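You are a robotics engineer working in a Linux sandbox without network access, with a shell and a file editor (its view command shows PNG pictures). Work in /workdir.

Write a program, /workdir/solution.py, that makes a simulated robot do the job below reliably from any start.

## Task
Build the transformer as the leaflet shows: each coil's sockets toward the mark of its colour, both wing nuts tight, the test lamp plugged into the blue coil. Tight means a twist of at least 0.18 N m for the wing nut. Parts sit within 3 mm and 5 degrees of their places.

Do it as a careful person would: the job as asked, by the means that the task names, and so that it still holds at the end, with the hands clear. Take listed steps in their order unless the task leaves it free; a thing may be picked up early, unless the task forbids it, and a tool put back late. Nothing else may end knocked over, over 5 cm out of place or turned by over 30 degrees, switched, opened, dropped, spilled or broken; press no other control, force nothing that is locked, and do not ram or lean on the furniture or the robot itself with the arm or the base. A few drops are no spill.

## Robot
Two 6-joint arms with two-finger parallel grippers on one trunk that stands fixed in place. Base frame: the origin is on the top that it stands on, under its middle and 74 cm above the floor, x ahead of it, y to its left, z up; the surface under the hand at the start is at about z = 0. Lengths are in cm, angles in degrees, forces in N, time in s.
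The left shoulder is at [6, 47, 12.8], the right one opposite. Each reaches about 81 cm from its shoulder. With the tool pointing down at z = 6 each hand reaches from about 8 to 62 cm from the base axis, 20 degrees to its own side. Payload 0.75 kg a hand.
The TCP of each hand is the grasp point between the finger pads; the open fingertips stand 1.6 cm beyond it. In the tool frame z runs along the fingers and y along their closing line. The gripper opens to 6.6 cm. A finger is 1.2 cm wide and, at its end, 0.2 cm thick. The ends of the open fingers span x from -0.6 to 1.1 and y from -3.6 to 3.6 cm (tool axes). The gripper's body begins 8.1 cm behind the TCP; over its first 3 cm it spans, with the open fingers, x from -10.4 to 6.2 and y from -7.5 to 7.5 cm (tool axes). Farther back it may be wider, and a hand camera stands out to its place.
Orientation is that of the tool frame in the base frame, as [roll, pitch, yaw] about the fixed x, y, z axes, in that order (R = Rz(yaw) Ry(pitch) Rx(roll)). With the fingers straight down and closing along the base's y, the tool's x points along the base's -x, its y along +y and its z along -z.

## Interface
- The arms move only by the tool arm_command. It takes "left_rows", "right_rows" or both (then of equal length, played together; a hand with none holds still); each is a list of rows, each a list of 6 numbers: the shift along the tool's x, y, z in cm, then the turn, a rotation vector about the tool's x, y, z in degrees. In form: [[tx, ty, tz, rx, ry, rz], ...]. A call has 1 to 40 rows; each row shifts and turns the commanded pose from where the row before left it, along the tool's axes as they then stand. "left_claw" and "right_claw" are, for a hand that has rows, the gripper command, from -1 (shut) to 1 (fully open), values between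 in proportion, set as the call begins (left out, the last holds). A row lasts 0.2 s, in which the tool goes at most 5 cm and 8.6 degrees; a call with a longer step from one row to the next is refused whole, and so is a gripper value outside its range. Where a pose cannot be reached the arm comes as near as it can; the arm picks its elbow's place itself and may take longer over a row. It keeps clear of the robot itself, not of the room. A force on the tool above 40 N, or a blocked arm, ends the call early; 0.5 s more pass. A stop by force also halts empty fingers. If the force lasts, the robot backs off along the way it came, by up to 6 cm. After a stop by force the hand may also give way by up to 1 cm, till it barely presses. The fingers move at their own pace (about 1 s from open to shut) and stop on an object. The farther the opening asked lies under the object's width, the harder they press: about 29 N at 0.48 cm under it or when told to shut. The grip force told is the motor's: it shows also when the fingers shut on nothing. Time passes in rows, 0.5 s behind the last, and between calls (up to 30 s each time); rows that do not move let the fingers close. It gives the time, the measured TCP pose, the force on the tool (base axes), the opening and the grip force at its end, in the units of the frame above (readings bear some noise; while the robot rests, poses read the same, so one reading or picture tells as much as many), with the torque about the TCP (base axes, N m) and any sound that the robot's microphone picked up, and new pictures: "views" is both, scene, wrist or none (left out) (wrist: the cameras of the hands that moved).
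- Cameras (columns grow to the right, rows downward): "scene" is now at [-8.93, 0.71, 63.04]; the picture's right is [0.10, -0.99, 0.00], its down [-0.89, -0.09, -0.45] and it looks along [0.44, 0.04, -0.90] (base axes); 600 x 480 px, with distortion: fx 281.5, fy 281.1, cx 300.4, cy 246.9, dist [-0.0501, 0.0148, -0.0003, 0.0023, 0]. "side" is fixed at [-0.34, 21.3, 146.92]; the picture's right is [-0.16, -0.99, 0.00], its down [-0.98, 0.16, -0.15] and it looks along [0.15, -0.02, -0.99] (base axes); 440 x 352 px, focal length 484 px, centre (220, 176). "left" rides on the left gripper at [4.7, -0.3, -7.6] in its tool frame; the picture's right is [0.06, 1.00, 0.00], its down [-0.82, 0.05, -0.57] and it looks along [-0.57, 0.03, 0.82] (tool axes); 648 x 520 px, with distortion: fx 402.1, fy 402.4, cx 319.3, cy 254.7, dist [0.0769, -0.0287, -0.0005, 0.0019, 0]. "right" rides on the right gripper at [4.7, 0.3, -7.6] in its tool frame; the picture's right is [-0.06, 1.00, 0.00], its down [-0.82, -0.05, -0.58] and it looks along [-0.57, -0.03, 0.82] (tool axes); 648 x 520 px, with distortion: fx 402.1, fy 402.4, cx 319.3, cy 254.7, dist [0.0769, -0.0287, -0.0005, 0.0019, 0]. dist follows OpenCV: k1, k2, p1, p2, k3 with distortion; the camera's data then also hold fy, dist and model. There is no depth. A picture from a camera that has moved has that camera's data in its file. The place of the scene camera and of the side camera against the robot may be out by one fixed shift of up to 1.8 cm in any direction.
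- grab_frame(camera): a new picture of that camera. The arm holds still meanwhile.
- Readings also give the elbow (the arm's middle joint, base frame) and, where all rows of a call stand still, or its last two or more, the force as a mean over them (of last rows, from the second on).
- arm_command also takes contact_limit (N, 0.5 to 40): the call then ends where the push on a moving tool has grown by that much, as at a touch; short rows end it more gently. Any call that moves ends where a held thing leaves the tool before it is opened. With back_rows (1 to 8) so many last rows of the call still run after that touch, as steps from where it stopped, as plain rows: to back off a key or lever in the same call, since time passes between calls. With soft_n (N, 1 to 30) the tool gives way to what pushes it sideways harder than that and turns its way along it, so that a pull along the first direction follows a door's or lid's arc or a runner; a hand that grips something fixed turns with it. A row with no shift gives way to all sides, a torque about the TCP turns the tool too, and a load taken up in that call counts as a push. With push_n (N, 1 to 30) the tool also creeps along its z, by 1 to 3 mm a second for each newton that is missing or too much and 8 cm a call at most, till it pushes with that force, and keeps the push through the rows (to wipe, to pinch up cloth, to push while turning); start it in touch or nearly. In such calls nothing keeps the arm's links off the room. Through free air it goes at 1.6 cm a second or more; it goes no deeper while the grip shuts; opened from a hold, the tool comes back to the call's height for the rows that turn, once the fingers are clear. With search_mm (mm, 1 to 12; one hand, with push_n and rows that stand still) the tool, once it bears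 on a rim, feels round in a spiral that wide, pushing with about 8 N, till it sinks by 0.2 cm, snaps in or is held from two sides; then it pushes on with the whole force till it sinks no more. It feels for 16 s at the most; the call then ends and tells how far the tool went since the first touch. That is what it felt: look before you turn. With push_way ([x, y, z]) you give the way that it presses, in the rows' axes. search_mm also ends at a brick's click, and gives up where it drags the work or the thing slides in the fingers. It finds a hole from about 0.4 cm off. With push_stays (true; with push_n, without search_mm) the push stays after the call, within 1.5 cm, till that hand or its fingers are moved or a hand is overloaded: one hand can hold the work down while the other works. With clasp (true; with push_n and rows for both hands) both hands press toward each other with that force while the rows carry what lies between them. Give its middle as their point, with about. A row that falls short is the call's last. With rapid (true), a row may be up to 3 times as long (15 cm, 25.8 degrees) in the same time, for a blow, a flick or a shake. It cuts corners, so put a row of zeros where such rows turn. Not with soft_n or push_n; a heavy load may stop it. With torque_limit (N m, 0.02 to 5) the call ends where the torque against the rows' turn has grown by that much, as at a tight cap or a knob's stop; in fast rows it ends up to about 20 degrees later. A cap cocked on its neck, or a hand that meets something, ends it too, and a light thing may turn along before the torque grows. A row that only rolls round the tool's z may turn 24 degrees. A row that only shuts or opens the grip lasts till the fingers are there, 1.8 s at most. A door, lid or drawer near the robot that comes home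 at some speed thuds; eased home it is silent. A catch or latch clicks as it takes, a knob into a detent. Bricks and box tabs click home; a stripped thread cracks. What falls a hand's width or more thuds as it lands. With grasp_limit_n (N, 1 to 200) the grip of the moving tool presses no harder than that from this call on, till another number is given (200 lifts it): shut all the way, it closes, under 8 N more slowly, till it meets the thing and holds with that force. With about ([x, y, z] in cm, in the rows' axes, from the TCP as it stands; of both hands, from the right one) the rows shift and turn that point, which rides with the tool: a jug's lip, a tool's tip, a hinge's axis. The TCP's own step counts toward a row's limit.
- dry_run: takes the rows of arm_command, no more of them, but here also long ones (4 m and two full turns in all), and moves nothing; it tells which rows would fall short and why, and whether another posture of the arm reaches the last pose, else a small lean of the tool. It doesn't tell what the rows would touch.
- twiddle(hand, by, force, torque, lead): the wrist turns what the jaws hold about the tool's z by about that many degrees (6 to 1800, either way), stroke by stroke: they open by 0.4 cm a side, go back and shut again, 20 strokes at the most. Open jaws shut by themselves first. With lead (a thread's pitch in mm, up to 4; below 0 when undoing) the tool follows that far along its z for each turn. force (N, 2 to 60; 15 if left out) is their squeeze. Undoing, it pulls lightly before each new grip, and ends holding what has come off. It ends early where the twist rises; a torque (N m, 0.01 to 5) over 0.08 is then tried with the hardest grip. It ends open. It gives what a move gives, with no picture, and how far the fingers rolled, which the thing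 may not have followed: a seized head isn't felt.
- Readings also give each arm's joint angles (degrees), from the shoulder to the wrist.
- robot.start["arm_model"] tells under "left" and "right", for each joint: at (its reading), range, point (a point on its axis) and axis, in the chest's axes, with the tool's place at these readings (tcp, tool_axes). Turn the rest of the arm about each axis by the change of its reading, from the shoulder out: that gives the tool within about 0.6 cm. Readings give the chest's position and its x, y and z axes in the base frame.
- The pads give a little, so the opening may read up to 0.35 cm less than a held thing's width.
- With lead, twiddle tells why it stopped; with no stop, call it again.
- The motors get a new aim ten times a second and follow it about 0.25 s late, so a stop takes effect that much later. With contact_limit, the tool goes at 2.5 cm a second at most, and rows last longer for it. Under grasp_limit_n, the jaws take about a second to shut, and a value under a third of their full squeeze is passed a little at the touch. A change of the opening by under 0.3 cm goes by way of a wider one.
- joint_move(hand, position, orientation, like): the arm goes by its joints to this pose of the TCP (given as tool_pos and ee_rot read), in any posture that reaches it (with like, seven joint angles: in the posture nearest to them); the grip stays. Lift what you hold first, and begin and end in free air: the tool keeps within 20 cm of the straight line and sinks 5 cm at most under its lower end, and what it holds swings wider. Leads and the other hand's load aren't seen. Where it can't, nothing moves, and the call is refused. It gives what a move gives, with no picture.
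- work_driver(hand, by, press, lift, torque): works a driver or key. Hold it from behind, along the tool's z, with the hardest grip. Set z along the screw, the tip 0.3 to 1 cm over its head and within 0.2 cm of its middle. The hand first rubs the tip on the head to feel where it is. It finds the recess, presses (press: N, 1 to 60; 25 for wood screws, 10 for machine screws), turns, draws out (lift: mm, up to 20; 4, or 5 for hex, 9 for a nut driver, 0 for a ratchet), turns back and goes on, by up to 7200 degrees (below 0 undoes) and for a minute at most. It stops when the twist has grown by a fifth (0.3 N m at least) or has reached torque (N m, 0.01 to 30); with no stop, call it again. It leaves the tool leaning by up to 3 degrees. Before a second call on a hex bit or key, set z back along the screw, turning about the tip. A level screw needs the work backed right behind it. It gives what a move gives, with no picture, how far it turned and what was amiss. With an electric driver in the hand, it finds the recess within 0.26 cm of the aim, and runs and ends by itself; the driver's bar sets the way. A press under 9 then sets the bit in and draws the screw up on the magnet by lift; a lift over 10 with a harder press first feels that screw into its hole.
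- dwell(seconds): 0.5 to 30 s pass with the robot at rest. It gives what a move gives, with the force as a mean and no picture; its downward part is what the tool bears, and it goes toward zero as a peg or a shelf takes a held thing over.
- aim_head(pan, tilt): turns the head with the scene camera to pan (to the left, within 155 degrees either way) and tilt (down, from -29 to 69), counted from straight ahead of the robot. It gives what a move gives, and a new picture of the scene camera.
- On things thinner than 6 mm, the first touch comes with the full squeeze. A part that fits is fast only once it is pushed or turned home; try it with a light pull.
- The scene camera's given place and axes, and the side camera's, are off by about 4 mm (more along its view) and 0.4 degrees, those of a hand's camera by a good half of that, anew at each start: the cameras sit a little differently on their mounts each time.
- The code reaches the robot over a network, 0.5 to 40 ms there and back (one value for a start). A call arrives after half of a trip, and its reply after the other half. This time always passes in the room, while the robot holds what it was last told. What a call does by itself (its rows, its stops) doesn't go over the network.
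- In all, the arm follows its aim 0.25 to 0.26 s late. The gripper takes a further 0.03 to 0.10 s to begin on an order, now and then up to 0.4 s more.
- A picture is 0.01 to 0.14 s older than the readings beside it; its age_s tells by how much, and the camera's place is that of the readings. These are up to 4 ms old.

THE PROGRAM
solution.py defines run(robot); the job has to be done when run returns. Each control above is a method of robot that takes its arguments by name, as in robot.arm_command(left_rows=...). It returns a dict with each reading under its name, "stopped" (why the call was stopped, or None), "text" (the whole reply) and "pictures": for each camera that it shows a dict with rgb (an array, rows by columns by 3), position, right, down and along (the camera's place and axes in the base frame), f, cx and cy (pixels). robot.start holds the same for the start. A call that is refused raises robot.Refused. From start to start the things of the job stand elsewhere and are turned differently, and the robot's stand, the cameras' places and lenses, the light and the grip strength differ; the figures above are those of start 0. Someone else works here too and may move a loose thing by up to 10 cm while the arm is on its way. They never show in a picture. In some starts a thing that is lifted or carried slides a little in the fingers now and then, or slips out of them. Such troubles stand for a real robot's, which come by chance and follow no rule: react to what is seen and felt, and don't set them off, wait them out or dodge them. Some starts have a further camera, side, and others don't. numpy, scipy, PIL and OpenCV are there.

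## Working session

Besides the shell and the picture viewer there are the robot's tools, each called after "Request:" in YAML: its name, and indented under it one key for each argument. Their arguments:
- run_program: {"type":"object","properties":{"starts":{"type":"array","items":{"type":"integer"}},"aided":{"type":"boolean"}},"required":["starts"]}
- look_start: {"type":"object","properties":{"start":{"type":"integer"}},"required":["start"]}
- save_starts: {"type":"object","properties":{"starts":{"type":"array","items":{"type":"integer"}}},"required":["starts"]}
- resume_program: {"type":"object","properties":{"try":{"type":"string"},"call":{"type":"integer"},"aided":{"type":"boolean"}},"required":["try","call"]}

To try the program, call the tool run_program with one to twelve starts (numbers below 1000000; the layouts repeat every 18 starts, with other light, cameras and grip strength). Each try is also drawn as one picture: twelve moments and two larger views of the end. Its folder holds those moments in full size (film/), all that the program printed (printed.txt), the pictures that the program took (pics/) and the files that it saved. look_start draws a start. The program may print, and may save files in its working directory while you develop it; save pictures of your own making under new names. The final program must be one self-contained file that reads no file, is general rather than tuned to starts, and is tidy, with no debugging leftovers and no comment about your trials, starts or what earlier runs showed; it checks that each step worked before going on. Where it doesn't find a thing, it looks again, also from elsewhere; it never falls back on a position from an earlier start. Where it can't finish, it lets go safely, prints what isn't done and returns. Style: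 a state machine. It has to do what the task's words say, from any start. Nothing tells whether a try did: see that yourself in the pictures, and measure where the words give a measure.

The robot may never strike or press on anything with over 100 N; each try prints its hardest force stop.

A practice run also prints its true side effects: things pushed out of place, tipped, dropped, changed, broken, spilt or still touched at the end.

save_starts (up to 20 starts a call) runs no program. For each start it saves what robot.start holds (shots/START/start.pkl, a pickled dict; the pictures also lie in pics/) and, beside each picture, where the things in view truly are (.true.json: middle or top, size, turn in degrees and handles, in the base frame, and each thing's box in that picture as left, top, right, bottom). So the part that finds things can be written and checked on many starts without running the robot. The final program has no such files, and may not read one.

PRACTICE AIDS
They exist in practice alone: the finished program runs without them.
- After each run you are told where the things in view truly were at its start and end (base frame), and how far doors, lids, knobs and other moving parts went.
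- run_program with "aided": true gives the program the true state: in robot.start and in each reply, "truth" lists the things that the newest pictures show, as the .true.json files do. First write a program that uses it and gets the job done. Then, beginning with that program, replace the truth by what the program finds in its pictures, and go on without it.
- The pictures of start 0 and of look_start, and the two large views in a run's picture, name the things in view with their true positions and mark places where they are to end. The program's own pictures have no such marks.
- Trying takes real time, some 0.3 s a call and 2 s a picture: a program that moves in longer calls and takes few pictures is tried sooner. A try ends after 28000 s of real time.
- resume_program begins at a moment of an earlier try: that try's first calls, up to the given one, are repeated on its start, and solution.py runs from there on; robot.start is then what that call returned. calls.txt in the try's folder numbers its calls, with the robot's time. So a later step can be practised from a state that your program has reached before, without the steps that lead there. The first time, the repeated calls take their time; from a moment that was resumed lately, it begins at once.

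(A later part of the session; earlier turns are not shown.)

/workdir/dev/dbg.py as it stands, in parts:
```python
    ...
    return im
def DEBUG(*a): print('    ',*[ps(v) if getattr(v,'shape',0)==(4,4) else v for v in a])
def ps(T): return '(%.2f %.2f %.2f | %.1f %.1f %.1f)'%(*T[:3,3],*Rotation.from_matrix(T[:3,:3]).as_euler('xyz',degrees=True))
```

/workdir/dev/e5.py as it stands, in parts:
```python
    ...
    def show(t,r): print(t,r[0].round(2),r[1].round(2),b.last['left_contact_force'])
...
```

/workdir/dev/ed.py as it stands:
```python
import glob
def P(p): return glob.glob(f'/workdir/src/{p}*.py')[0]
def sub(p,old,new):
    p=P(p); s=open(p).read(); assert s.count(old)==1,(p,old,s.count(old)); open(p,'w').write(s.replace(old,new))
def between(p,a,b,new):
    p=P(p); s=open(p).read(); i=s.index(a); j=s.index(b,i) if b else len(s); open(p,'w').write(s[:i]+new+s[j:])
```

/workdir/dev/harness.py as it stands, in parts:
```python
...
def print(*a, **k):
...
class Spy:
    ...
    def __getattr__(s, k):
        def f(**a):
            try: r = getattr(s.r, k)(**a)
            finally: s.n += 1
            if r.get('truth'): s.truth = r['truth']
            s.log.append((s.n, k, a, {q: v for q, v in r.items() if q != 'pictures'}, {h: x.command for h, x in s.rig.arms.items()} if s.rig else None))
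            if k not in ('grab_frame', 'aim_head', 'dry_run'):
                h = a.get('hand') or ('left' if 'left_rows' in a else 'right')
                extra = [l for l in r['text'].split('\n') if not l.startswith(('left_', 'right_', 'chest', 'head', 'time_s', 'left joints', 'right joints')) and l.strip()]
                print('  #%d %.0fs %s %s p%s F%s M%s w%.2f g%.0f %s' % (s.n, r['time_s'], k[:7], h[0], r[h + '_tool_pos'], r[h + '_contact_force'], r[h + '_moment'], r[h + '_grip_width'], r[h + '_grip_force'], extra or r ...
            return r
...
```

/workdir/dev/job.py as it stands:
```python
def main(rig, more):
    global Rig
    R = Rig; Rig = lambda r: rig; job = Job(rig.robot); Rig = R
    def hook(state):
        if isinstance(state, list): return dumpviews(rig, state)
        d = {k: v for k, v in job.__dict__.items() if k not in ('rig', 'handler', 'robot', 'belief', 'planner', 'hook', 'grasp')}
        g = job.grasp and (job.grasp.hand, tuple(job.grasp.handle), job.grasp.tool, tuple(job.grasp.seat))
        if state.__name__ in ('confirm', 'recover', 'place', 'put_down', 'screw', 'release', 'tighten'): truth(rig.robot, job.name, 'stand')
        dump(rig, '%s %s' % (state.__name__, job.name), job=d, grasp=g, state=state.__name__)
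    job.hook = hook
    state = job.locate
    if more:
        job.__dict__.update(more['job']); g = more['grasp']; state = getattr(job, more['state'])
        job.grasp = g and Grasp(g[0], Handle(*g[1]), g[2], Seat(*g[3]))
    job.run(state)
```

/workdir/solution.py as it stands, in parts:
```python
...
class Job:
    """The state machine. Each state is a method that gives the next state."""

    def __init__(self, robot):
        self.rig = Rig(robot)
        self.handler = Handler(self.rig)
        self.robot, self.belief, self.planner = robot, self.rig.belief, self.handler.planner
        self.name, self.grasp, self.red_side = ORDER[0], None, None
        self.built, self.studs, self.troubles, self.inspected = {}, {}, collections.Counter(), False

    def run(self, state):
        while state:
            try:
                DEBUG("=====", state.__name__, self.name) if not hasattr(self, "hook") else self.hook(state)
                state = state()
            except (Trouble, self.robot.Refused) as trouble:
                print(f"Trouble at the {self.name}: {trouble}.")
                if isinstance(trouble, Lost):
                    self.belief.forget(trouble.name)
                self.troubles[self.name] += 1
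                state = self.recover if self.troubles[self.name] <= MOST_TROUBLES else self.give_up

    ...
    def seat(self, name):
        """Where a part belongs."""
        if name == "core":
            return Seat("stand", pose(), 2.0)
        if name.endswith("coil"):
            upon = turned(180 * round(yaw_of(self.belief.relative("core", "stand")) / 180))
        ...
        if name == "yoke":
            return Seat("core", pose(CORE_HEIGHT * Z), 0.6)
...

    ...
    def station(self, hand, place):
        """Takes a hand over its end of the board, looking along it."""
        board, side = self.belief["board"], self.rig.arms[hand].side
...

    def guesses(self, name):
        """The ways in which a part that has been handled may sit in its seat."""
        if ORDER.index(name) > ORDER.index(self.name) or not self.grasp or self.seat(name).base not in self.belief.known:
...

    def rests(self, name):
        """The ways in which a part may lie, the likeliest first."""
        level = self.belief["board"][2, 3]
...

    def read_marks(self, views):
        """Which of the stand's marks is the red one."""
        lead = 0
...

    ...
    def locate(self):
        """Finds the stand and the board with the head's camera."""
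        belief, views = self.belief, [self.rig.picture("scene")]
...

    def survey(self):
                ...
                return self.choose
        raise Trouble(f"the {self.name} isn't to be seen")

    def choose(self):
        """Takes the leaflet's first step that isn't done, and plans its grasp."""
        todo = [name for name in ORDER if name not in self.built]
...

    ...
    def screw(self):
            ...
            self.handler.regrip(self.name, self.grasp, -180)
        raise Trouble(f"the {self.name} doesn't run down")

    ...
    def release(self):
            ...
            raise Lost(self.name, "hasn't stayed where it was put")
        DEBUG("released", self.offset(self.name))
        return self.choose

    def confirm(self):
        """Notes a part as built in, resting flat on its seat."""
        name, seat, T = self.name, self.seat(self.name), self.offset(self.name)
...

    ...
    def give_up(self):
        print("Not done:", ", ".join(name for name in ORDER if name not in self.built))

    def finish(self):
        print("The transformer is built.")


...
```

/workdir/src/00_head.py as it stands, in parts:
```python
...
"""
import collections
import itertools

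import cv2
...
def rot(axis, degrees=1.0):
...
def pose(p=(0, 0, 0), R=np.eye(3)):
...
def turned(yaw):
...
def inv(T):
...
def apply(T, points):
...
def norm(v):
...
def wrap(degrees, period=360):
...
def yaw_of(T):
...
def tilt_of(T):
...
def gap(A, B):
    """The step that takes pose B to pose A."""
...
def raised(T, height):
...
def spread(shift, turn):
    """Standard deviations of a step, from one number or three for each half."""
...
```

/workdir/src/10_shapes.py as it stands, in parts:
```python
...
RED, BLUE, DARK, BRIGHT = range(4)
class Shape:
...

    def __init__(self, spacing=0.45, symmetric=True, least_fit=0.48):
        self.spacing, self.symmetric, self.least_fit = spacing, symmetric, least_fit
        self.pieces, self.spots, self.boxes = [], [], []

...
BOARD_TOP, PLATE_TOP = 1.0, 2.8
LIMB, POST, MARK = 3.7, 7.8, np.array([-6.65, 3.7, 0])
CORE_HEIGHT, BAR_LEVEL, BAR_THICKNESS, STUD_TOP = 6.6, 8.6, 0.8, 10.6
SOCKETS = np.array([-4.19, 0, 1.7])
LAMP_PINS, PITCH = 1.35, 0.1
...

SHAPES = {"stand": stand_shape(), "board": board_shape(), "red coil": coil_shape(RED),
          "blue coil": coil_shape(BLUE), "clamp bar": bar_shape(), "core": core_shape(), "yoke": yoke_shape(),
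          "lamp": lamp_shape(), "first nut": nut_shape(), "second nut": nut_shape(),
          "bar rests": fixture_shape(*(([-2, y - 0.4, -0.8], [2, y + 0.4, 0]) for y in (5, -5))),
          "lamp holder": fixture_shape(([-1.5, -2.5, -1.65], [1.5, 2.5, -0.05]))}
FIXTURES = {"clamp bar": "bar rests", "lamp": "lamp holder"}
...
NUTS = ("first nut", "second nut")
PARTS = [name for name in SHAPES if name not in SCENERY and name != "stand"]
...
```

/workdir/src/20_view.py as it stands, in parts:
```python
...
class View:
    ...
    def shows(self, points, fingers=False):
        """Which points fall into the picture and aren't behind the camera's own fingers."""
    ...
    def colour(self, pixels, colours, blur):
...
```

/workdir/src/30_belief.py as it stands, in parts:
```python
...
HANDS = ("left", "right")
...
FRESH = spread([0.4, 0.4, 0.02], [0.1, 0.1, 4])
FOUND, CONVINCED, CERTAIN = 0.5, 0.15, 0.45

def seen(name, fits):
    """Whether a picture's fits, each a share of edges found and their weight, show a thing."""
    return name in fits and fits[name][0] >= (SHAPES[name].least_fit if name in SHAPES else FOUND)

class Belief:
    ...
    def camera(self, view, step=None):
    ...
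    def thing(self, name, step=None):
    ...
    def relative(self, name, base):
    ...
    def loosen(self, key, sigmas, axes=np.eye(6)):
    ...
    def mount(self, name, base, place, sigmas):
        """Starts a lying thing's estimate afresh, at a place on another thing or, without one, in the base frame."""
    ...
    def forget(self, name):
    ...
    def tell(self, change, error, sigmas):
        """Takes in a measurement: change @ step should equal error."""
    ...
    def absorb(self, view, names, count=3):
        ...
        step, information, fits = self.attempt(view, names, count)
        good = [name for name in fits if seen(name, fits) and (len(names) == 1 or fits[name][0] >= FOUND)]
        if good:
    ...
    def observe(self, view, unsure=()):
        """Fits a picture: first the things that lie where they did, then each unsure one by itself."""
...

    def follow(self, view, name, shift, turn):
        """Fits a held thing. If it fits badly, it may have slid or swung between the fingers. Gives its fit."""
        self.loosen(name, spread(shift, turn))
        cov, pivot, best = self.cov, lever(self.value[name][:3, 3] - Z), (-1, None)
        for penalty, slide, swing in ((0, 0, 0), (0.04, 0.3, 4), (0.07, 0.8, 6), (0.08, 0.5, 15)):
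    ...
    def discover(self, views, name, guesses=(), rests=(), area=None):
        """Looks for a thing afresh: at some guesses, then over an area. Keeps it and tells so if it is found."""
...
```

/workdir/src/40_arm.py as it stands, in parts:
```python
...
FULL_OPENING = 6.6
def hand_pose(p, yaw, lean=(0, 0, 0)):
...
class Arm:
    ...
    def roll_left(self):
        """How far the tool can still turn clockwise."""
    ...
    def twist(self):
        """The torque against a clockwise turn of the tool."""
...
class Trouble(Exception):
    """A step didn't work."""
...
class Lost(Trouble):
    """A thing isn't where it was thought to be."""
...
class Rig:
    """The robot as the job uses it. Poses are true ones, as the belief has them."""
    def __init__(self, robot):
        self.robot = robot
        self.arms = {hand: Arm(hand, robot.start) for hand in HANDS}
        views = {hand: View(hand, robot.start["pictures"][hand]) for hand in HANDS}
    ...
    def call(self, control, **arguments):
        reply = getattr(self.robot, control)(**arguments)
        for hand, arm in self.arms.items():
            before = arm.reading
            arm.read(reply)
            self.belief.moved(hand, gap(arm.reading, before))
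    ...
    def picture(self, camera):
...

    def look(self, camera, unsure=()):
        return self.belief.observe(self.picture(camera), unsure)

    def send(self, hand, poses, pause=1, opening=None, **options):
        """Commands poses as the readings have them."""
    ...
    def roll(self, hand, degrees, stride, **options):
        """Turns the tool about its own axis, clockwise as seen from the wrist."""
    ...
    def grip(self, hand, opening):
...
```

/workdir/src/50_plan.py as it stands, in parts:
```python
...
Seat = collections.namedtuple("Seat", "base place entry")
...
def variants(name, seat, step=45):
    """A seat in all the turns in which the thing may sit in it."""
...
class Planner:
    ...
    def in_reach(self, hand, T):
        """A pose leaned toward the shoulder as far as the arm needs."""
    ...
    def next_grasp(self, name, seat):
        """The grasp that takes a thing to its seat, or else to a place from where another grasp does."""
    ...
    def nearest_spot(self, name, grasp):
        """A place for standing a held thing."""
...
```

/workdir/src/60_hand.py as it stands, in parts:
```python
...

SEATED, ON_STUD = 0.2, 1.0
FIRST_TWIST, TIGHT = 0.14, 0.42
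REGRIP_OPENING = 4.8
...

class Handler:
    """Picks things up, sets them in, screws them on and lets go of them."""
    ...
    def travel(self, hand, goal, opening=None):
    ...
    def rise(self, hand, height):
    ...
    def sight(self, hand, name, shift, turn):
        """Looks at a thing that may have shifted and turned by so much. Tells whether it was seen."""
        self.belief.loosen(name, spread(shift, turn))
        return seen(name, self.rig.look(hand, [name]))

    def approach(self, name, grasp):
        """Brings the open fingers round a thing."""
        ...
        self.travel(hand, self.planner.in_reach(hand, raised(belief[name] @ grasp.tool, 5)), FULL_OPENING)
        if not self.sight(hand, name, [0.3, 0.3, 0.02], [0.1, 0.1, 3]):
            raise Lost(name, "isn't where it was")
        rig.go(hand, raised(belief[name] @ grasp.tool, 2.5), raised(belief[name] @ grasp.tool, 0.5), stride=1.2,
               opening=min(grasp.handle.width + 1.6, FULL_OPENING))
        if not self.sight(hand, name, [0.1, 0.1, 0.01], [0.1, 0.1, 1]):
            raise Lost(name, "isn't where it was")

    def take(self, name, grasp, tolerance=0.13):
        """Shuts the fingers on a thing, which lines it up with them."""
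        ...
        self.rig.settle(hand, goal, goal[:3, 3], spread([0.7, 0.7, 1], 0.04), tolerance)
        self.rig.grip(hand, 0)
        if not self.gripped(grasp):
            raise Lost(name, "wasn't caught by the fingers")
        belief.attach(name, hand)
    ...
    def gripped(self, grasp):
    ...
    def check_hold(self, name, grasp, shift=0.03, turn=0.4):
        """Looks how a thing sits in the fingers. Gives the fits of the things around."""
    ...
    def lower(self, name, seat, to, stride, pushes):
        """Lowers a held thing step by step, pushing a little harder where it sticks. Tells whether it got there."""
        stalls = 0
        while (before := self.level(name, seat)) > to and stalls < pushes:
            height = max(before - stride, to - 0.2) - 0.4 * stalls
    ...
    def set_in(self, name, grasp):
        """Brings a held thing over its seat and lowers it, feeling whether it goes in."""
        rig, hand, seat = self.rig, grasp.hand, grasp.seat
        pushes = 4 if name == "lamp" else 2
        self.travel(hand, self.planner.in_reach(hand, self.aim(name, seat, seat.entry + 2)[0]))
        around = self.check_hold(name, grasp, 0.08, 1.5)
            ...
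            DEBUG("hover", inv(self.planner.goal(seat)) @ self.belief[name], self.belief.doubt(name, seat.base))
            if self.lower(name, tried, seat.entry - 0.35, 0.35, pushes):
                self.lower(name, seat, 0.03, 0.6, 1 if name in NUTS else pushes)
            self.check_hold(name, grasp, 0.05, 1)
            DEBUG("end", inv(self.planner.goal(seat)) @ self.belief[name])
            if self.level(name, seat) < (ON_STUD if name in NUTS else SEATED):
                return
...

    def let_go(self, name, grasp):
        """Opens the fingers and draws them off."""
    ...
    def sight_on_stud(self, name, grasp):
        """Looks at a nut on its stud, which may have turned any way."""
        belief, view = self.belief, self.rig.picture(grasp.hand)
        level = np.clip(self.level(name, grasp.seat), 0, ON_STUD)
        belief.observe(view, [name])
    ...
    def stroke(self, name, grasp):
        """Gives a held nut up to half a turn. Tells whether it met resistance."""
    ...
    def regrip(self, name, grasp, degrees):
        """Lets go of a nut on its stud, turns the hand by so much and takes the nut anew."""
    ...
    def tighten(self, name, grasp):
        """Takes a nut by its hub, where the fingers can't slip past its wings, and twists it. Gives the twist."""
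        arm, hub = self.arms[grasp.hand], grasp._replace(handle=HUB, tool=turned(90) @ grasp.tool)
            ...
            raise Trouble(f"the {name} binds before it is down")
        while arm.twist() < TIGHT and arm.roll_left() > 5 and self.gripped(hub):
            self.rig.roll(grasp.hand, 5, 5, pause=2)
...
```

```bash
cd /workdir && cat > src/70_job.py <<'E'
# ----------------------------------------------------------------------------------------------- job

ORDER = ("core", "red coil", "blue coil", "yoke", "clamp bar", *NUTS, "lamp")
FASTENED = (*NUTS, "lamp")
WORK_AREA = np.array([[10, -35], [55, 35]])
HEAD_AIMS = [(0, 58), (20, 52), (-20, 52), (0, 66), (0, 45)]
ASIDE = np.array([30, 32, 26])
LOOKOUTS = [(-1.5, 27, 23), (-11, 25, 22), (9, 25, 22), (-2, 16, 24), (-11, 14, 22), (7, 14, 22), (-2, 36, 24)]
WAITING = (-1.5, 35, 23)
MOST_TROUBLES, MOST_STROKES = 8, 24


class Job:
    """The state machine. Each state is a method that gives the next state."""

    def __init__(self, robot):
        self.rig = Rig(robot)
        self.handler = Handler(self.rig)
        self.robot, self.belief, self.planner = robot, self.rig.belief, self.handler.planner
        self.name, self.grasp, self.red_side = ORDER[0], None, None
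        self.built, self.studs, self.handled, self.troubles = {}, {}, set(), collections.Counter()

    def run(self, state):
        while state:
            try:
                DEBUG(self.hook(state))
                state = state()
            except (Trouble, self.robot.Refused) as trouble:
                print(f"Trouble at the {self.name}: {trouble}.")
                if isinstance(trouble, Lost):
                    self.drop(trouble.name)
                self.troubles[self.name] += 1
                state = self.recover if self.troubles[self.name] <= MOST_TROUBLES else self.give_up

    # Helpers

    def drop(self, name):
        """Gives up what was known of a thing's place."""
        self.belief.forget(name)
        self.built.pop(name, None)

    def seat(self, name):
        """Where a part belongs."""
        if name == "core":
            return Seat("stand", pose(), 2.0)
        if name.endswith("coil"):
            upon = turned(180 * round(yaw_of(self.belief.relative("core", "stand")) / 180))
            return Seat("core", upon @ pose([0, LIMB * self.red_side * (1 if name == "red coil" else -1), 2]), 4.6)
        if name == "yoke":
            return Seat("core", pose(CORE_HEIGHT * Z), 0.6)
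        if name == "clamp bar":
            return Seat("stand", pose(BAR_LEVEL * Z), STUD_TOP - BAR_LEVEL)
        if name == "lamp":
            return Seat("blue coil", pose(SOCKETS), LAMP_PINS)
        level = BAR_LEVEL + BAR_THICKNESS
        return Seat("stand", pose([0, POST * self.studs[name], level]), STUD_TOP - level)

    def offset(self, name):
        return inv(self.planner.goal(self.seat(name))) @ self.belief[name]

    def in_place(self, name):
        """Whether a part sits in its seat, though it may still have to be fastened."""
        T = self.offset(name)
        yaw = 0 if name in NUTS else wrap(yaw_of(T), 180 if SHAPES[name].symmetric else 360)
        return norm(T[:2, 3]) < 0.3 and abs(T[2, 3]) < entered(name) + 0.1 and max(tilt_of(T), abs(yaw)) < 5

    def share_studs(self):
        """Gives each nut the stud on its side."""
        sides = [self.belief.relative(name, "stand")[1, 3] if name in self.belief.known else 0 for name in NUTS]
        self.studs = dict(zip(NUTS, (1, -1) if sides[0] > sides[1] else (-1, 1)))

    def station(self, hand, place):
        """Takes a hand over its end of the board, looking along it."""
        board, side = self.belief["board"], self.rig.arms[hand].side
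        yaw = wrap(yaw_of(board), 180)
        goal = hand_pose(board[:3, 3] + rot(Z, yaw) @ (np.array(place) * [1, side, 1]), yaw - 90 * side)
        if norm(gap(goal, self.belief[hand]) * spread(1, 0.1)) > 2:
            self.handler.travel(hand, self.planner.in_reach(hand, goal), FULL_OPENING)

    def guesses(self, name):
        """The ways in which a part that has been handled may sit in its seat."""
        if name not in self.handled or self.seat(name).base not in self.belief.known:
            return []
        return [(seat.base, raised(seat.place, level), spread([0.05, 0.05, 0.15], [1, 1, 5]))
                for seat in variants(name, self.seat(name), 12) for level in ((0.1, 0.45) if name in NUTS else (0,))]

    def rests(self, name):
        """The ways in which a part may lie, the likeliest first."""
        level = self.belief["board"][2, 3]
        stored = [pose((level - SHAPES[FIXTURES[name]].lo[2]) * Z)] if name in FIXTURES else []
        return stored + [pose(level * Z)]

    def read_marks(self, views):
        """Which of the stand's marks is the red one."""
        lead = 0
        for view, side in itertools.product(views, (1, -1)):
            points = MARK * [1, side, 1] + np.outer(np.linspace(-2.2, 2.2, 9), Y)
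            points = apply(inv(self.belief.camera(view)[0]) @ self.belief["stand"], points)
            for pixel in view.pixel(points[view.shows(points)]):
                lead += side * (view.colour(pixel[None], [RED], 2) - view.colour(pixel[None], [BLUE], 2))
        return np.sign(lead) if abs(lead) > 3 else None

    def look_over(self, lookout):
        """Takes pictures of the board from both ends and from the head, and drops what they don't show."""
        for hand in HANDS:
            self.station(hand, lookout)
        views, support = [self.rig.picture(camera) for camera in (*HANDS, "scene")], collections.Counter()
        for view in views[::-1]:
            for name, (fit, weight) in self.belief.observe(view).items():
                support[name] += (fit - FOUND + 0.1) * weight / SHAPES[name].weight
        DEBUG("support", {k: round(float(v), 2) for k, v in support.items()}, self.hook(views))
        if support["stand"] < 0:
            raise Lost("stand", "isn't where it was")
        for name in PARTS:
            if support[name] < -0.1:
                self.drop(name)
        return views

    def free_hand(self):
        """Opens the working hand and draws it off."""
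        if self.name in self.belief.holder:
            self.belief.forget(self.name)
        if self.grasp and self.rig.arms[self.grasp.hand].width < FULL_OPENING - 0.3:
            self.rig.grip(self.grasp.hand, min(self.grasp.handle.width + 1, FULL_OPENING))
            self.handler.rise(self.grasp.hand, 5)

    def carries(self):
        """Whether the working hand holds a part that isn't in its seat."""
        return self.name in self.belief.holder and self.handler.gripped(self.grasp) and not self.in_place(self.name)

    def back_off(self):
        """Lifts a held part clear of its seat and picks a place for standing it."""
        offset = self.offset(self.name)
        if norm(offset[:2, 3]) < 1:
            self.handler.rise(self.grasp.hand, 1.5 + max(self.seat(self.name).entry - offset[2, 3], 0))
        self.grasp = self.grasp._replace(seat=self.planner.nearest_spot(self.name, self.grasp))

    # States

    def locate(self):
        """Finds the stand and the board with the head's camera."""
        belief = self.belief
        for hand, arm in self.rig.arms.items():
            self.handler.travel(hand, hand_pose(ASIDE * [1, arm.side, 1], -45 * arm.side), FULL_OPENING)
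        for pan, tilt in HEAD_AIMS:
            self.rig.call("aim_head", pan=pan, tilt=tilt)
            belief.loosen("scene", spread(0.2, 0.3))
            views = [self.rig.picture("scene")]
            if not belief.discover(views, "stand", (), [pose(PLATE_TOP * Z)], WORK_AREA):
                continue
            for name, place in self.built.items():
                belief.mount(name, "stand", place, spread(0.03, 0.2))
            around = belief["stand"][:2, 3] + [[-10], [10]]
            if "board" in belief.known or belief.discover(views, "board", (), [pose(BOARD_TOP * Z)], around):
                return self.survey
        raise Trouble("the stand and its board aren't to be seen")

    def survey(self):
        """Looks for the parts, from other places too while the next one isn't found."""
        belief = self.belief
        area = belief["board"][:2, 3] + np.outer([-1, 1], SHAPES["board"].hi[:2] + 2)
        for lookout in LOOKOUTS:
            views = self.look_over(lookout)
            self.red_side = self.red_side or self.read_marks(views)
            for name in PARTS:
                if name not in belief.known and belief.discover(views, name, self.guesses(name), self.rests(name), area):
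                    stored = name in FIXTURES and name not in self.handled and belief.relative(name, "board")[2, 3] > 0.5
                    if stored:
                        belief.mount(FIXTURES[name], name, pose(), spread(0.1, 0.1))
            if self.red_side and self.name in belief.known:
                return self.choose
        raise Trouble(f"the {self.name} isn't to be seen")

    def choose(self):
        """Takes the leaflet's first step that isn't done, and plans its grasp."""
        todo = [name for name in ORDER if name not in self.built]
        if not todo:
            return self.inspect
        name = self.name = todo[0]
        if name not in self.belief.known:
            return self.survey
        if name in NUTS and not self.studs:
            self.share_studs()
        if self.in_place(name) and name not in FASTENED:
            return self.confirm
        self.grasp = self.planner.next_grasp(name, self.seat(name))
        DEBUG("grasp", self.grasp.hand, self.grasp.tool, self.grasp.seat.base, self.grasp.seat.place)
        return self.pick

    def pick(self):
        name, grasp = self.name, self.grasp
        self.station(HANDS[grasp.hand == "left"], WAITING)
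        self.handler.approach(name, grasp)
        self.handled.add(name)
        self.handler.take(name, grasp)
        if name in FASTENED and self.in_place(name):
            return self.screw if name in NUTS else self.plug
        self.handler.rise(grasp.hand, 2.5)
        self.handler.check_hold(name, grasp, 0.1, 2)
        return self.put_down if grasp.seat.base == "board" else self.place

    def put_down(self):
        self.handler.put_down(self.name, self.grasp)
        return self.release

    def place(self):
        self.handler.set_in(self.name, self.grasp)
        return self.screw if self.name in NUTS else self.plug if self.name == "lamp" else self.release

    def release(self):
        self.handler.let_go(self.name, self.grasp)
        self.handler.sight(self.grasp.hand, self.name, 0.08, 1.5)
        DEBUG("released", self.offset(self.name))
        return self.choose

    def screw(self):
        for _ in range(MOST_STROKES):
            if self.handler.stroke(self.name, self.grasp):
                return self.tighten
            self.handler.regrip(self.name, self.grasp, -180)
        raise Trouble(f"the {self.name} doesn't run down")

    def tighten(self):
        self.handler.tighten(self.name, self.grasp)
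        self.handler.let_go(self.name, self.grasp)
        self.handler.sight_on_stud(self.name, self.grasp)
        return self.confirm

    def plug(self):
        self.handler.push_home(self.name, self.grasp)
        self.handler.let_go(self.name, self.grasp)
        self.handler.sight(self.grasp.hand, self.name, 0.08, 1.5)
        return self.confirm if self.in_place(self.name) else self.choose

    def confirm(self):
        """Notes a part as built in, resting flat on its seat."""
        name, seat, T = self.name, self.seat(self.name), self.offset(self.name)
        flat, change = self.belief.between(self.belief.thing(seat.base), self.belief.thing(name))
        self.belief.loosen(name, spread([0, 0, 0.2], [2, 2, 0]))
        error = gap(seat.place @ turned(yaw_of(T)), flat)
        self.belief.tell(change[2:5], error[2:5], [0.02, 0.15, 0.15])
        self.built[name] = self.belief.relative(name, "stand")
        return self.choose

    def recover(self):
        """Gets both hands free and clear, standing a held thing on the board; the lamp, which can't stand, stays."""
        if self.carries():
            if self.name == "lamp":
                return self.place
            self.back_off()
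            return self.put_down
        self.free_hand()
        return self.survey if {"stand", "board"} <= self.belief.known else self.locate

    def inspect(self):
        """Looks the finished work over with the hands clear."""
        self.look_over(LOOKOUTS[0])
        return self.finish if len(self.built) == len(ORDER) else self.choose

    def finish(self):
        print("The transformer is built.")

    def give_up(self):
        with contextlib.suppress(Trouble, self.robot.Refused):
            if self.carries():
                self.back_off()
                self.handler.put_down(self.name, self.grasp)
        with contextlib.suppress(Trouble, self.robot.Refused):
            self.free_hand()
        print("Not done:", ", ".join(name for name in ORDER if name not in self.built))


def run(robot):
    job = Job(robot)
    job.run(job.locate)
E
PYTHONPATH=dev python - <<'E'
from ed import *
sub('00','import collections\n','import collections\nimport contextlib\n')
sub('10','''    def __init__(self, spacing=0.45, symmetric=True, least_fit=0.48):
        self.spacing, self.symmetric, self.least_fit = spacing, symmetric, least_fit
''','''    def __init__(self, spacing=0.45, symmetric=True):
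        self.spacing, self.symmetric = spacing, symmetric
''')
sub('30','fits[name][0] >= (SHAPES[name].least_fit if name in SHAPES else FOUND)','fits[name][0] >= FOUND')
sub('30','FOUND, CONVINCED, CERTAIN = 0.5,','FOUND, CONVINCED, CERTAIN = 0.5,')
sub('30','good = [name for name in fits if seen(name, fits) and (len(names) == 1 or fits[name][0] >= FOUND)]','good = [name for name in fits if seen(name, fits)]')
sub('30','''        self.loosen(name, spread(shift, turn))
        cov, pivot''','''        self.loosen(name, spread([shift, 0.25 * shift, shift], [0.4 * turn, turn, 0.4 * turn]))
        cov, pivot''')
sub('30','''    def follow(self''','''    def jostled(self):
        """Allows for the parts having shifted within their play."""
        for name in self.known.intersection(PARTS).difference(self.holder):
            self.loosen(name, spread([0.025, 0.025, 0], [0, 0, 0.8]))

    def follow(self''')
sub('40','''        self.robot = robot
''','''        self.robot, self.heard = robot, ""
''')
sub('40','''        for hand, arm in self.arms.items():
            before = arm.reading
''','''        self.heard += str(reply.get("heard", ""))
        for hand, arm in self.arms.items():
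            before = arm.reading
''')
sub('60','SEATED, ON_STUD = 0.2, 1.0\n','SEATED = 0.2\n')
sub('60','''class Handler:''','''def entered(name):
    """The level over its seat at which a part has gone in; nuts and lamp are then still to be fastened."""
    return 0.85 if name in NUTS else 0.6 if name == "lamp" else SEATED


class Handler:''')
sub('60','''that may have shifted and turned by so much. Tells whether it was seen."""
        self.belief.loosen(name, spread(shift, turn))
        return seen(name, self.rig.look(hand, [name]))''','''that may have shifted and turned by so much."""
        self.belief.loosen(name, spread(shift, turn))
        if not seen(name, self.belief.observe(self.rig.picture(hand), [name])):
            raise Lost(name, "isn't where it was")''')
between('40','    def look(self','    def send(','')
sub('60','''        if not self.sight(hand, name, [0.3, 0.3, 0.02], [0.1, 0.1, 3]):
            raise Lost(name, "isn't where it was")
''','''        self.sight(hand, name, [0.3, 0.3, 0.02], [0.1, 0.1, 3])
''')
sub('60','''        if not self.sight(hand, name, [0.1, 0.1, 0.01], [0.1, 0.1, 1]):
            raise Lost(name, "isn't where it was")
''','''        self.sight(hand, name, [0.1, 0.1, 0.01], [0.1, 0.1, 1])
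''')
sub('60','''        self.rig.grip(hand, 0)
''','''        self.rig.grip(hand, 0)
        self.rig.heard = ""
''')
sub('60','''        while (before := self.level(name, seat)) > to and stalls < pushes:''','''        while (before := self.level(name, seat)) > to and stalls < pushes and "snap" not in self.rig.heard:''')
sub('60','''        pushes = 4 if name == "lamp" else 2
''','')
sub('60','''            if self.lower(name, tried, seat.entry - 0.35, 0.35, pushes):
                self.lower(name, seat, 0.03, 0.6, 1 if name in NUTS else pushes)
''','''            if self.lower(name, tried, seat.entry - 0.35, 0.35, 2):
                self.lower(name, seat, 0.03, 0.6, 1 if name in NUTS else 2)
            self.belief.jostled()
''')
sub('60','if self.level(name, seat) < (ON_STUD if name in NUTS else SEATED):','if self.level(name, seat) < entered(name):')
sub('60','np.clip(self.level(name, grasp.seat), 0, ON_STUD)','np.clip(self.level(name, grasp.seat), 0, entered(name))')
sub('60','''    def let_go(self''','''    def push_home(self, name, grasp):
        """Pushes a plug in until it snaps or goes no deeper."""
        self.lower(name, grasp.seat, -1, 0.3, 5)
        self.belief.jostled()
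        self.check_hold(name, grasp, 0.05, 1)
        if "snap" not in self.rig.heard and self.level(name, grasp.seat) > SEATED:
            raise Trouble(f"the {name} doesn't go home")

    def let_go(self''')
sub('60',' and twists it. Gives the twist."""',' and twists it tight."""')
between('60','        while arm.twist() < TIGHT',None,'''        while arm.twist() < TIGHT:
            if arm.roll_left() < 5 or not self.gripped(hub):
                raise Trouble(f"the {name} doesn't come tight")
            self.rig.roll(grasp.hand, 5, 5, pause=2)
''')
E
sed -i "s/^def DEBUG(\*a): print/def DEBUG(*a): a[0] is None or print/" dev/dbg.py; sed -i "s/'screw', 'release', 'tighten')/'screw', 'release', 'tighten', 'plug')/; s/    job.hook = hook/    job.hook = hook/; s/if isinstance(state, list): return dumpviews(rig, state)/if isinstance(state, list): return dumpviews(rig, state) or ''/" dev/job.py; python dev/mk.py job
```

```text
1764 lines
```

Request:
run_program:
  starts: [0,1,2,4,5,6,7,8]
  aided: true

```text
start 0: the program ran to its end; ended at 717 s after 420 calls; force stops 0; side effects: none; picture: runs/018_start0/film.png
truly, at the start (base frame, cm): iron core middle [30.6, 24.5, 4.6], turned -90.0 degrees; red coil middle [19.5, 27.8, 3.1], turned -82.0 degrees; blue coil middle [19.8, 19.1, 3.1], turned -96.0 degrees; iron yoke middle [33.4, -22.5, 2.0], turned -4.0 degrees; clamp bar middle [24.8, -17.5, 2.2], turned -90.0 degrees; wing nut middle [15.9, -11.0, 2.0], turned -160.0 degrees; wing nut middle [18.3, -16.2, 2.0], turned -160.0 degrees; test lamp middle [17.1, -22.5, 3.8], turned -90.0 degrees; core stand middle [20.4, 3.0, 7.2], turned -90.0 degrees; grey work board middle [25.6, 3.0, 1.3], turned -90.0 degrees; transformer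 leaflet middle [54.9, 41.2, 13.3], turned -89.0 degrees; red patch lead middle [32.0, 43.0, 0.2]; red banana plug middle [17.0, 41.0, 0.6], turned 94.0 degrees; yellow patch lead middle [32.0, 49.4, 0.2]; red banana plug middle [17.0, 45.0, 0.6], turned 117.0 degrees; yellow banana plug middle [17.0, 47.4, 0.6], turned -95.0 degrees
truly, at the end (base frame, cm): iron core middle [21.6, 2.9, 6.4], turned -90.0 degrees; red coil middle [28.8, 6.8, 4.1], turned -180.0 degrees; blue coil middle [19.8, 19.1, 3.1], turned -96.0 degrees; iron yoke middle [33.4, -22.5, 2.0], turned -4.0 degrees; clamp bar middle [24.8, -17.5, 2.2], turned -90.0 degrees; wing nut middle [15.9, -11.0, 2.0], turned -160.0 degrees; wing nut middle [18.3, -16.2, 2.0], turned -160.0 degrees; test lamp middle [17.1, -22.5, 3.8], turned -90.0 degrees; knurled nut middle [16.9, -39.5, 1.7], turned 180.0 degrees; red banana plug middle [17.0, 41.0, 0.6], turned 94.0 degrees; red banana plug middle [17.0, 45.0, 0.6], turned 117.0 degrees; red patch lead middle [32.0, 43.0, 0.2]; yellow banana plug middle [17.0, 47.4, 0.6], turned -95.0 degrees; yellow banana plug middle [17.0, 51.4, 0.6], turned 91.0 degrees; yellow patch lead middle [32.0, 49.4, 0.2]; class computer middle [29.1, -49.0, 3.7], turned 0.0 degrees
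Trouble at the core: the core has slipped.
Trouble at the red coil: the stand isn't where it was.
Trouble at the red coil: the red coil isn't where it was.
Trouble at the red coil: the red coil isn't to be seen.
Trouble at the red coil: the red coil isn't to be seen.
Trouble at the red coil: the red coil isn't to be seen.
Trouble at the red coil: the red coil isn't to be seen.
Trouble at the red coil: the red coil isn't to be seen.
Trouble at the red coil: the red coil isn't to be seen.
Trouble at the red coil: the red coil isn't to be seen.
Not done: red coil, blue coil, yoke, clamp bar, first nut, second nut, lamp

start 1: the program ran to its end; ended at 915 s after 515 calls; force stops 0; side effects: none; picture: runs/018_start1/film.png
truly, at the start (base frame, cm): iron core middle [35.6, 24.5, 4.6], turned -90.0 degrees; red coil middle [24.5, 27.8, 3.1], turned -82.0 degrees; blue coil middle [24.8, 19.1, 3.1], turned -96.0 degrees; iron yoke middle [38.4, -22.5, 2.0], turned -4.0 degrees; clamp bar middle [29.8, -17.5, 2.2], turned -90.0 degrees; wing nut middle [20.9, -11.0, 2.0], turned -160.0 degrees; wing nut middle [23.3, -16.2, 2.0], turned -160.0 degrees; test lamp middle [22.1, -22.5, 3.8], turned -90.0 degrees; core stand middle [25.4, 3.0, 7.2], turned -90.0 degrees; grey work board middle [30.6, 3.0, 1.3], turned -90.0 degrees; red banana plug middle [22.0, 41.0, 0.6], turned 94.0 degrees; red patch lead middle [37.0, 43.0, 0.2]; red banana plug middle [22.0, 45.0, 0.6], turned 117.0 degrees; knurled nut middle [21.9, -39.5, 1.7], turned 180.0 degrees; transformer leaflet middle [60.1, 39.9, 13.3], turned -90.0 degrees; yellow banana plug middle [22.0, 47.4, 0.6], turned -95.0 degrees
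truly, at the end (base frame, cm): iron core middle [26.6, 2.9, 6.4], turned 90.0 degrees; red coil middle [25.3, 6.6, 6.9], turned -90.0 degrees; blue coil middle [25.2, -0.8, 6.9], turned -89.0 degrees; iron yoke middle [26.6, 2.9, 10.4], turned -90.0 degrees; clamp bar middle [26.6, 3.0, 11.8], turned -90.0 degrees; wing nut middle [26.6, 10.8, 13.2], turned -166.0 degrees; wing nut middle [26.6, -4.8, 13.2], turned 106.0 degrees; test lamp middle [22.1, -22.5, 3.8], turned -91.0 degrees; red banana plug middle [22.0, 41.0, 0.6], turned 94.0 degrees; red patch lead middle [37.0, 43.0, 0.2]; red banana plug middle [22.0, 45.0, 0.6], turned 117.0 degrees; knurled nut middle [21.9, -39.5, 1.7], turned 180.0 degrees; yellow banana plug middle [22.0, 47.4, 0.6], turned -95.0 degrees; yellow patch lead middle [37.0, 49.4, 0.2]; yellow banana plug middle [22.0, 51.4, 0.6], turned 91.0 degrees; black banana plug middle [22.0, 53.8, 0.6], turned 112.0 degrees
Trouble at the first nut: the first nut isn't on its stud.
Trouble at the lamp: the lamp has slipped.
Trouble at the lamp: the lamp isn't where it was.
Trouble at the lamp: no grasp takes the lamp to its place.
Trouble at the lamp: no grasp takes the lamp to its place.
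Trouble at the lamp: no grasp takes the lamp to its place.
Trouble at the lamp: no grasp takes the lamp to its place.
Trouble at the lamp: no grasp takes the lamp to its place.
Trouble at the lamp: no grasp takes the lamp to its place.
Trouble at the lamp: no grasp takes the lamp to its place.
Not done: lamp

start 2: the program ran to its end; ended at 665 s after 467 calls; force stops 0; side effects: none; picture: runs/018_start2/film.png
truly, at the start (base frame, cm): iron core middle [35.6, 19.5, 4.6], turned -90.0 degrees; red coil middle [24.5, 22.8, 3.1], turned -82.0 degrees; blue coil middle [24.8, 14.1, 3.1], turned -96.0 degrees; iron yoke middle [38.4, -27.5, 2.0], turned -4.0 degrees; clamp bar middle [29.8, -22.5, 2.2], turned -90.0 degrees; wing nut middle [20.9, -16.0, 2.0], turned -160.0 degrees; wing nut middle [23.3, -21.2, 2.0], turned -160.0 degrees; test lamp middle [22.1, -27.5, 3.8], turned -90.0 degrees; core stand middle [25.3, -2.0, 7.2], turned -90.0 degrees; grey work board middle [30.6, -2.0, 1.3], turned -90.0 degrees; red patch lead middle [37.0, 38.0, 0.2]; red banana plug middle [22.0, 36.0, 0.6], turned 94.0 degrees; knurled nut middle [21.9, -44.5, 1.7], turned 180.0 degrees; red banana plug middle [22.0, 40.0, 0.6], turned 117.0 degrees; transformer leaflet middle [60.6, 36.5, 13.3], turned -90.0 degrees; yellow banana plug middle [22.0, 42.4, 0.6], turned -95.0 degrees
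truly, at the end (base frame, cm): iron core middle [26.7, -2.1, 6.4], turned 90.0 degrees; red coil middle [25.3, 1.6, 6.9], turned -90.0 degrees; blue coil middle [25.3, -5.9, 6.9], turned -86.0 degrees; iron yoke middle [26.7, -2.0, 10.4], turned 90.0 degrees; clamp bar middle [26.7, -2.1, 11.8], turned 90.0 degrees; wing nut middle [26.6, 5.8, 13.2], turned 60.0 degrees; wing nut middle [26.6, -9.8, 13.2], turned 104.0 degrees; test lamp middle [22.5, -6.0, 7.7], turned 94.0 degrees; red banana plug middle [22.0, 36.0, 0.6], turned 94.0 degrees; knurled nut middle [21.9, -44.5, 1.7], turned 180.0 degrees; red patch lead middle [37.0, 38.0, 0.2]; red banana plug middle [22.0, 40.0, 0.6], turned 117.0 degrees; yellow banana plug middle [22.0, 42.4, 0.6], turned -95.0 degrees; yellow patch lead middle [37.0, 44.4, 0.2]; yellow banana plug middle [22.0, 46.4, 0.6], turned 91.0 degrees; repair board middle [40.1, -50.5, 0.5], turned 0.0 degrees
The transformer is built.

start 4: the program ran to its end; ended at 707 s after 510 calls; force stops 0; side effects: none; picture: runs/018_start4/film.png
truly, at the start (base frame, cm): iron core middle [35.6, 19.5, 4.6], turned -90.0 degrees; red coil middle [24.5, 22.8, 3.1], turned -82.0 degrees; blue coil middle [24.8, 14.1, 3.1], turned -96.0 degrees; iron yoke middle [38.4, -27.5, 2.0], turned -4.0 degrees; clamp bar middle [29.8, -22.5, 2.2], turned -90.0 degrees; wing nut middle [20.9, -16.0, 2.0], turned -160.0 degrees; wing nut middle [23.3, -21.2, 2.0], turned -160.0 degrees; test lamp middle [22.1, -27.5, 3.8], turned -90.0 degrees; core stand middle [25.3, -2.0, 7.2], turned -90.0 degrees; grey work board middle [30.6, -2.0, 1.3], turned -90.0 degrees; red banana plug middle [22.0, 36.0, 0.6], turned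 94.0 degrees; red patch lead middle [37.0, 38.0, 0.2]; red banana plug middle [22.0, 40.0, 0.6], turned 117.0 degrees; knurled nut middle [21.9, -44.5, 1.7], turned 180.0 degrees; yellow banana plug middle [22.0, 42.4, 0.6], turned -95.0 degrees; yellow patch lead middle [37.0, 44.4, 0.2]
truly, at the end (base frame, cm): iron core middle [26.6, -2.0, 6.4], turned -90.0 degrees; red coil middle [25.2, 1.6, 6.9], turned -90.0 degrees; blue coil middle [25.2, -5.8, 6.9], turned -89.0 degrees; iron yoke middle [26.6, -2.1, 10.4], turned 90.0 degrees; clamp bar middle [26.5, -2.1, 11.8], turned 90.0 degrees; wing nut middle [26.6, 5.8, 13.2], turned -164.0 degrees; wing nut middle [26.6, -9.8, 13.2], turned 105.0 degrees; test lamp middle [22.4, -5.8, 7.7], turned -90.0 degrees; red banana plug middle [22.0, 36.0, 0.6], turned 94.0 degrees; red patch lead middle [37.0, 38.0, 0.2]; knurled nut middle [21.9, -44.5, 1.7], turned 180.0 degrees; red banana plug middle [22.0, 40.0, 0.6], turned 117.0 degrees; yellow banana plug middle [22.0, 42.4, 0.6], turned -95.0 degrees; yellow patch lead middle [37.0, 44.4, 0.2]; yellow banana plug middle [22.0, 46.4, 0.6], turned 91.0 degrees; repair board middle [40.1, -50.5, 0.5], turned 0.0 degrees
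Trouble at the core: the left arm was stopped: stopped in row 9 (left hand): the held thing left the tool; the commanded pose is now the measured one.
Trouble at the yoke: the yoke isn't where it was.
The transformer is built.

start 5: the program ran to its end; ended at 720 s after 492 calls; force stops 0; side effects: none; picture: runs/018_start5/film.png
truly, at the start (base frame, cm): iron core middle [35.6, 19.5, 4.6], turned -90.0 degrees; red coil middle [24.5, 22.8, 3.1], turned -82.0 degrees; blue coil middle [24.8, 14.1, 3.1], turned -96.0 degrees; iron yoke middle [38.4, -27.5, 2.0], turned -4.0 degrees; clamp bar middle [29.8, -22.5, 2.2], turned -90.0 degrees; wing nut middle [20.9, -16.0, 2.0], turned -160.0 degrees; wing nut middle [23.3, -21.2, 2.0], turned -160.0 degrees; test lamp middle [22.1, -27.5, 3.8], turned -90.0 degrees; core stand middle [25.3, -2.0, 7.2], turned -90.0 degrees; grey work board middle [30.6, -2.0, 1.3], turned -90.0 degrees; red banana plug middle [22.0, 36.0, 0.6], turned 94.0 degrees; red patch lead middle [37.0, 38.0, 0.2]; knurled nut middle [21.9, -44.5, 1.7], turned 180.0 degrees; red banana plug middle [22.0, 40.0, 0.6], turned 117.0 degrees; transformer leaflet middle [60.6, 36.5, 13.3], turned -90.0 degrees; yellow banana plug middle [22.0, 42.4, 0.6], turned -95.0 degrees
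truly, at the end (base frame, cm): iron core middle [26.6, -2.0, 6.4], turned -90.0 degrees; red coil middle [25.2, 1.7, 6.9], turned -91.0 degrees; blue coil middle [25.3, -5.7, 6.9], turned -89.0 degrees; iron yoke middle [26.6, -1.9, 10.4], turned 90.0 degrees; clamp bar middle [26.5, -2.0, 11.8], turned 90.0 degrees; wing nut middle [26.6, 5.8, 13.2], turned 60.0 degrees; wing nut middle [26.6, -9.8, 13.2], turned 103.0 degrees; test lamp middle [22.4, -5.8, 7.7], turned 91.0 degrees; red banana plug middle [22.0, 36.0, 0.6], turned 94.0 degrees; knurled nut middle [21.9, -44.5, 1.7], turned 180.0 degrees; red patch lead middle [37.0, 38.0, 0.2]; red banana plug middle [22.0, 40.0, 0.6], turned 117.0 degrees; yellow banana plug middle [22.0, 42.4, 0.6], turned -95.0 degrees; yellow patch lead middle [37.0, 44.4, 0.2]; yellow banana plug middle [22.0, 46.4, 0.6], turned 91.0 degrees; repair board middle [40.1, -50.5, 0.5], turned 0.0 degrees
Trouble at the second nut: the second nut isn't where it was.
Trouble at the second nut: the second nut has slipped.
Trouble at the second nut: the second nut isn't where it was.
The transformer is built.

start 6: the program ran to its end; ended at 733 s after 519 calls; force stops 0; side effects: none; picture: runs/018_start6/film.png
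truly, at the start (base frame, cm): iron core middle [35.6, 19.5, 4.6], turned -90.0 degrees; red coil middle [24.5, 22.8, 3.1], turned -82.0 degrees; blue coil middle [24.8, 14.1, 3.1], turned -96.0 degrees; iron yoke middle [38.4, -27.5, 2.0], turned -4.0 degrees; clamp bar middle [29.8, -22.5, 2.2], turned -90.0 degrees; wing nut middle [20.9, -16.0, 2.0], turned -160.0 degrees; wing nut middle [23.3, -21.2, 2.0], turned -160.0 degrees; test lamp middle [22.1, -27.5, 3.8], turned -90.0 degrees; core stand middle [25.3, -2.0, 7.2], turned -90.0 degrees; grey work board middle [30.6, -2.0, 1.3], turned -90.0 degrees; red banana plug middle [22.0, 36.0, 0.6], turned 94.0 degrees; red patch lead middle [37.0, 38.0, 0.2]; knurled nut middle [21.9, -44.5, 1.7], turned 180.0 degrees; red banana plug middle [22.0, 40.0, 0.6], turned 117.0 degrees; transformer leaflet middle [60.6, 36.5, 13.3], turned -90.0 degrees; yellow banana plug middle [22.0, 42.4, 0.6], turned -95.0 degrees
truly, at the end (base frame, cm): iron core middle [26.6, -2.1, 6.4], turned -90.0 degrees; red coil middle [25.2, 1.5, 6.9], turned -89.0 degrees; blue coil middle [25.3, -5.8, 6.9], turned -88.0 degrees; iron yoke middle [26.6, -2.0, 10.4], turned 90.0 degrees; clamp bar middle [26.5, -2.1, 11.8], turned -90.0 degrees; wing nut middle [26.6, 5.7, 13.2], turned 59.0 degrees; wing nut middle [26.6, -9.9, 13.2], turned 105.0 degrees; test lamp middle [22.5, -6.0, 7.7], turned 93.0 degrees; red banana plug middle [22.0, 36.0, 0.6], turned 94.0 degrees; knurled nut middle [21.9, -44.5, 1.7], turned 180.0 degrees; red patch lead middle [37.0, 38.0, 0.2]; red banana plug middle [22.0, 40.0, 0.6], turned 117.0 degrees; yellow banana plug middle [22.0, 42.4, 0.6], turned -95.0 degrees; yellow patch lead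 middle [37.0, 44.4, 0.2]; yellow banana plug middle [22.0, 46.4, 0.6], turned 91.0 degrees; repair board middle [40.1, -50.5, 0.5], turned 0.0 degrees
Trouble at the blue coil: the blue coil isn't where it was.
Trouble at the first nut: the first nut has slipped.
Trouble at the first nut: the first nut isn't on its stud.
The transformer is built.

start 7: the program ran to its end; ended at 669 s after 448 calls; force stops 0; side effects: none; picture: runs/018_start7/film.png
truly, at the start (base frame, cm): iron core middle [35.6, 19.5, 4.6], turned -90.0 degrees; red coil middle [24.5, 22.8, 3.1], turned -82.0 degrees; blue coil middle [24.8, 14.1, 3.1], turned -96.0 degrees; iron yoke middle [38.4, -27.5, 2.0], turned -4.0 degrees; clamp bar middle [29.8, -22.5, 2.2], turned -90.0 degrees; wing nut middle [20.9, -16.0, 2.0], turned -160.0 degrees; wing nut middle [23.3, -21.2, 2.0], turned -160.0 degrees; test lamp middle [22.1, -27.5, 3.8], turned -90.0 degrees; core stand middle [25.3, -2.0, 7.2], turned -90.0 degrees; grey work board middle [30.6, -2.0, 1.3], turned -90.0 degrees; red banana plug middle [22.0, 36.0, 0.6], turned 94.0 degrees; red patch lead middle [37.0, 38.0, 0.2]; knurled nut middle [21.9, -44.5, 1.7], turned 180.0 degrees; red banana plug middle [22.0, 40.0, 0.6], turned 117.0 degrees; transformer leaflet middle [60.6, 36.5, 13.3], turned -90.0 degrees; yellow banana plug middle [22.0, 42.4, 0.6], turned -95.0 degrees
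truly, at the end (base frame, cm): iron core middle [26.7, -2.1, 6.4], turned 90.0 degrees; red coil middle [25.3, 1.6, 6.9], turned -90.0 degrees; blue coil middle [25.3, -5.8, 6.9], turned -89.0 degrees; iron yoke middle [26.7, -2.0, 10.4], turned 90.0 degrees; clamp bar middle [26.6, -2.1, 11.8], turned 90.0 degrees; wing nut middle [26.6, 5.8, 13.2], turned 58.0 degrees; wing nut middle [26.6, -9.8, 13.2], turned 105.0 degrees; test lamp middle [22.5, -5.9, 7.7], turned 90.0 degrees; red banana plug middle [22.0, 36.0, 0.6], turned 94.0 degrees; knurled nut middle [21.9, -44.5, 1.7], turned 180.0 degrees; red patch lead middle [37.0, 38.0, 0.2]; red banana plug middle [22.0, 40.0, 0.6], turned 117.0 degrees; yellow banana plug middle [22.0, 42.4, 0.6], turned -95.0 degrees; yellow patch lead middle [37.0, 44.4, 0.2]; yellow banana plug middle [22.0, 46.4, 0.6], turned 91.0 degrees; repair board middle [40.1, -50.5, 0.5], turned 0.0 degrees
Trouble at the second nut: the second nut has slipped.
The transformer is built.

start 8: the program ran to its end; ended at 670 s after 471 calls; force stops 0; side effects: none; picture: runs/018_start8/film.png
truly, at the start (base frame, cm): iron core middle [35.6, 19.5, 4.6], turned -90.0 degrees; red coil middle [24.5, 22.8, 3.1], turned -82.0 degrees; blue coil middle [24.8, 14.1, 3.1], turned -96.0 degrees; iron yoke middle [38.4, -27.5, 2.0], turned -4.0 degrees; clamp bar middle [29.8, -22.5, 2.2], turned -90.0 degrees; wing nut middle [20.9, -16.0, 2.0], turned -160.0 degrees; wing nut middle [23.3, -21.2, 2.0], turned -160.0 degrees; test lamp middle [22.1, -27.5, 3.8], turned -90.0 degrees; core stand middle [25.3, -2.0, 7.2], turned -90.0 degrees; grey work board middle [30.6, -2.0, 1.3], turned -90.0 degrees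; red banana plug middle [22.0, 36.0, 0.6], turned 94.0 degrees; knurled nut middle [21.9, -44.5, 1.7], turned 180.0 degrees; red patch lead middle [37.0, 38.0, 0.2]; red banana plug middle [22.0, 40.0, 0.6], turned 117.0 degrees; air duct middle [52.3, -45.0, 1.7], turned 0.0 degrees
truly, at the end (base frame, cm): iron core middle [26.6, -2.0, 6.4], turned 90.0 degrees; red coil middle [25.2, 1.7, 6.9], turned -90.0 degrees; blue coil middle [25.2, -5.8, 6.9], turned -89.0 degrees; iron yoke middle [26.6, -2.0, 10.4], turned 90.0 degrees; clamp bar middle [26.5, -2.1, 11.8], turned 90.0 degrees; wing nut middle [26.6, 5.8, 13.2], turned 61.0 degrees; wing nut middle [26.6, -9.8, 13.2], turned 92.0 degrees; test lamp middle [22.4, -5.8, 7.7], turned -90.0 degrees; red banana plug middle [22.0, 36.0, 0.6], turned 94.0 degrees; knurled nut middle [21.9, -44.5, 1.7], turned 180.0 degrees; red patch lead middle [37.0, 38.0, 0.2]; red banana plug middle [22.0, 40.0, 0.6], turned 117.0 degrees; yellow banana plug middle [22.0, 42.4, 0.6], turned -95.0 degrees; yellow patch lead middle [37.0, 44.4, 0.2]; yellow banana plug middle [22.0, 46.4, 0.6], turned 91.0 degrees; repair board middle [40.1, -50.5, 0.5], turned 0.0 degrees
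Trouble at the first nut: the first nut has slipped.
The transformer is built.
```

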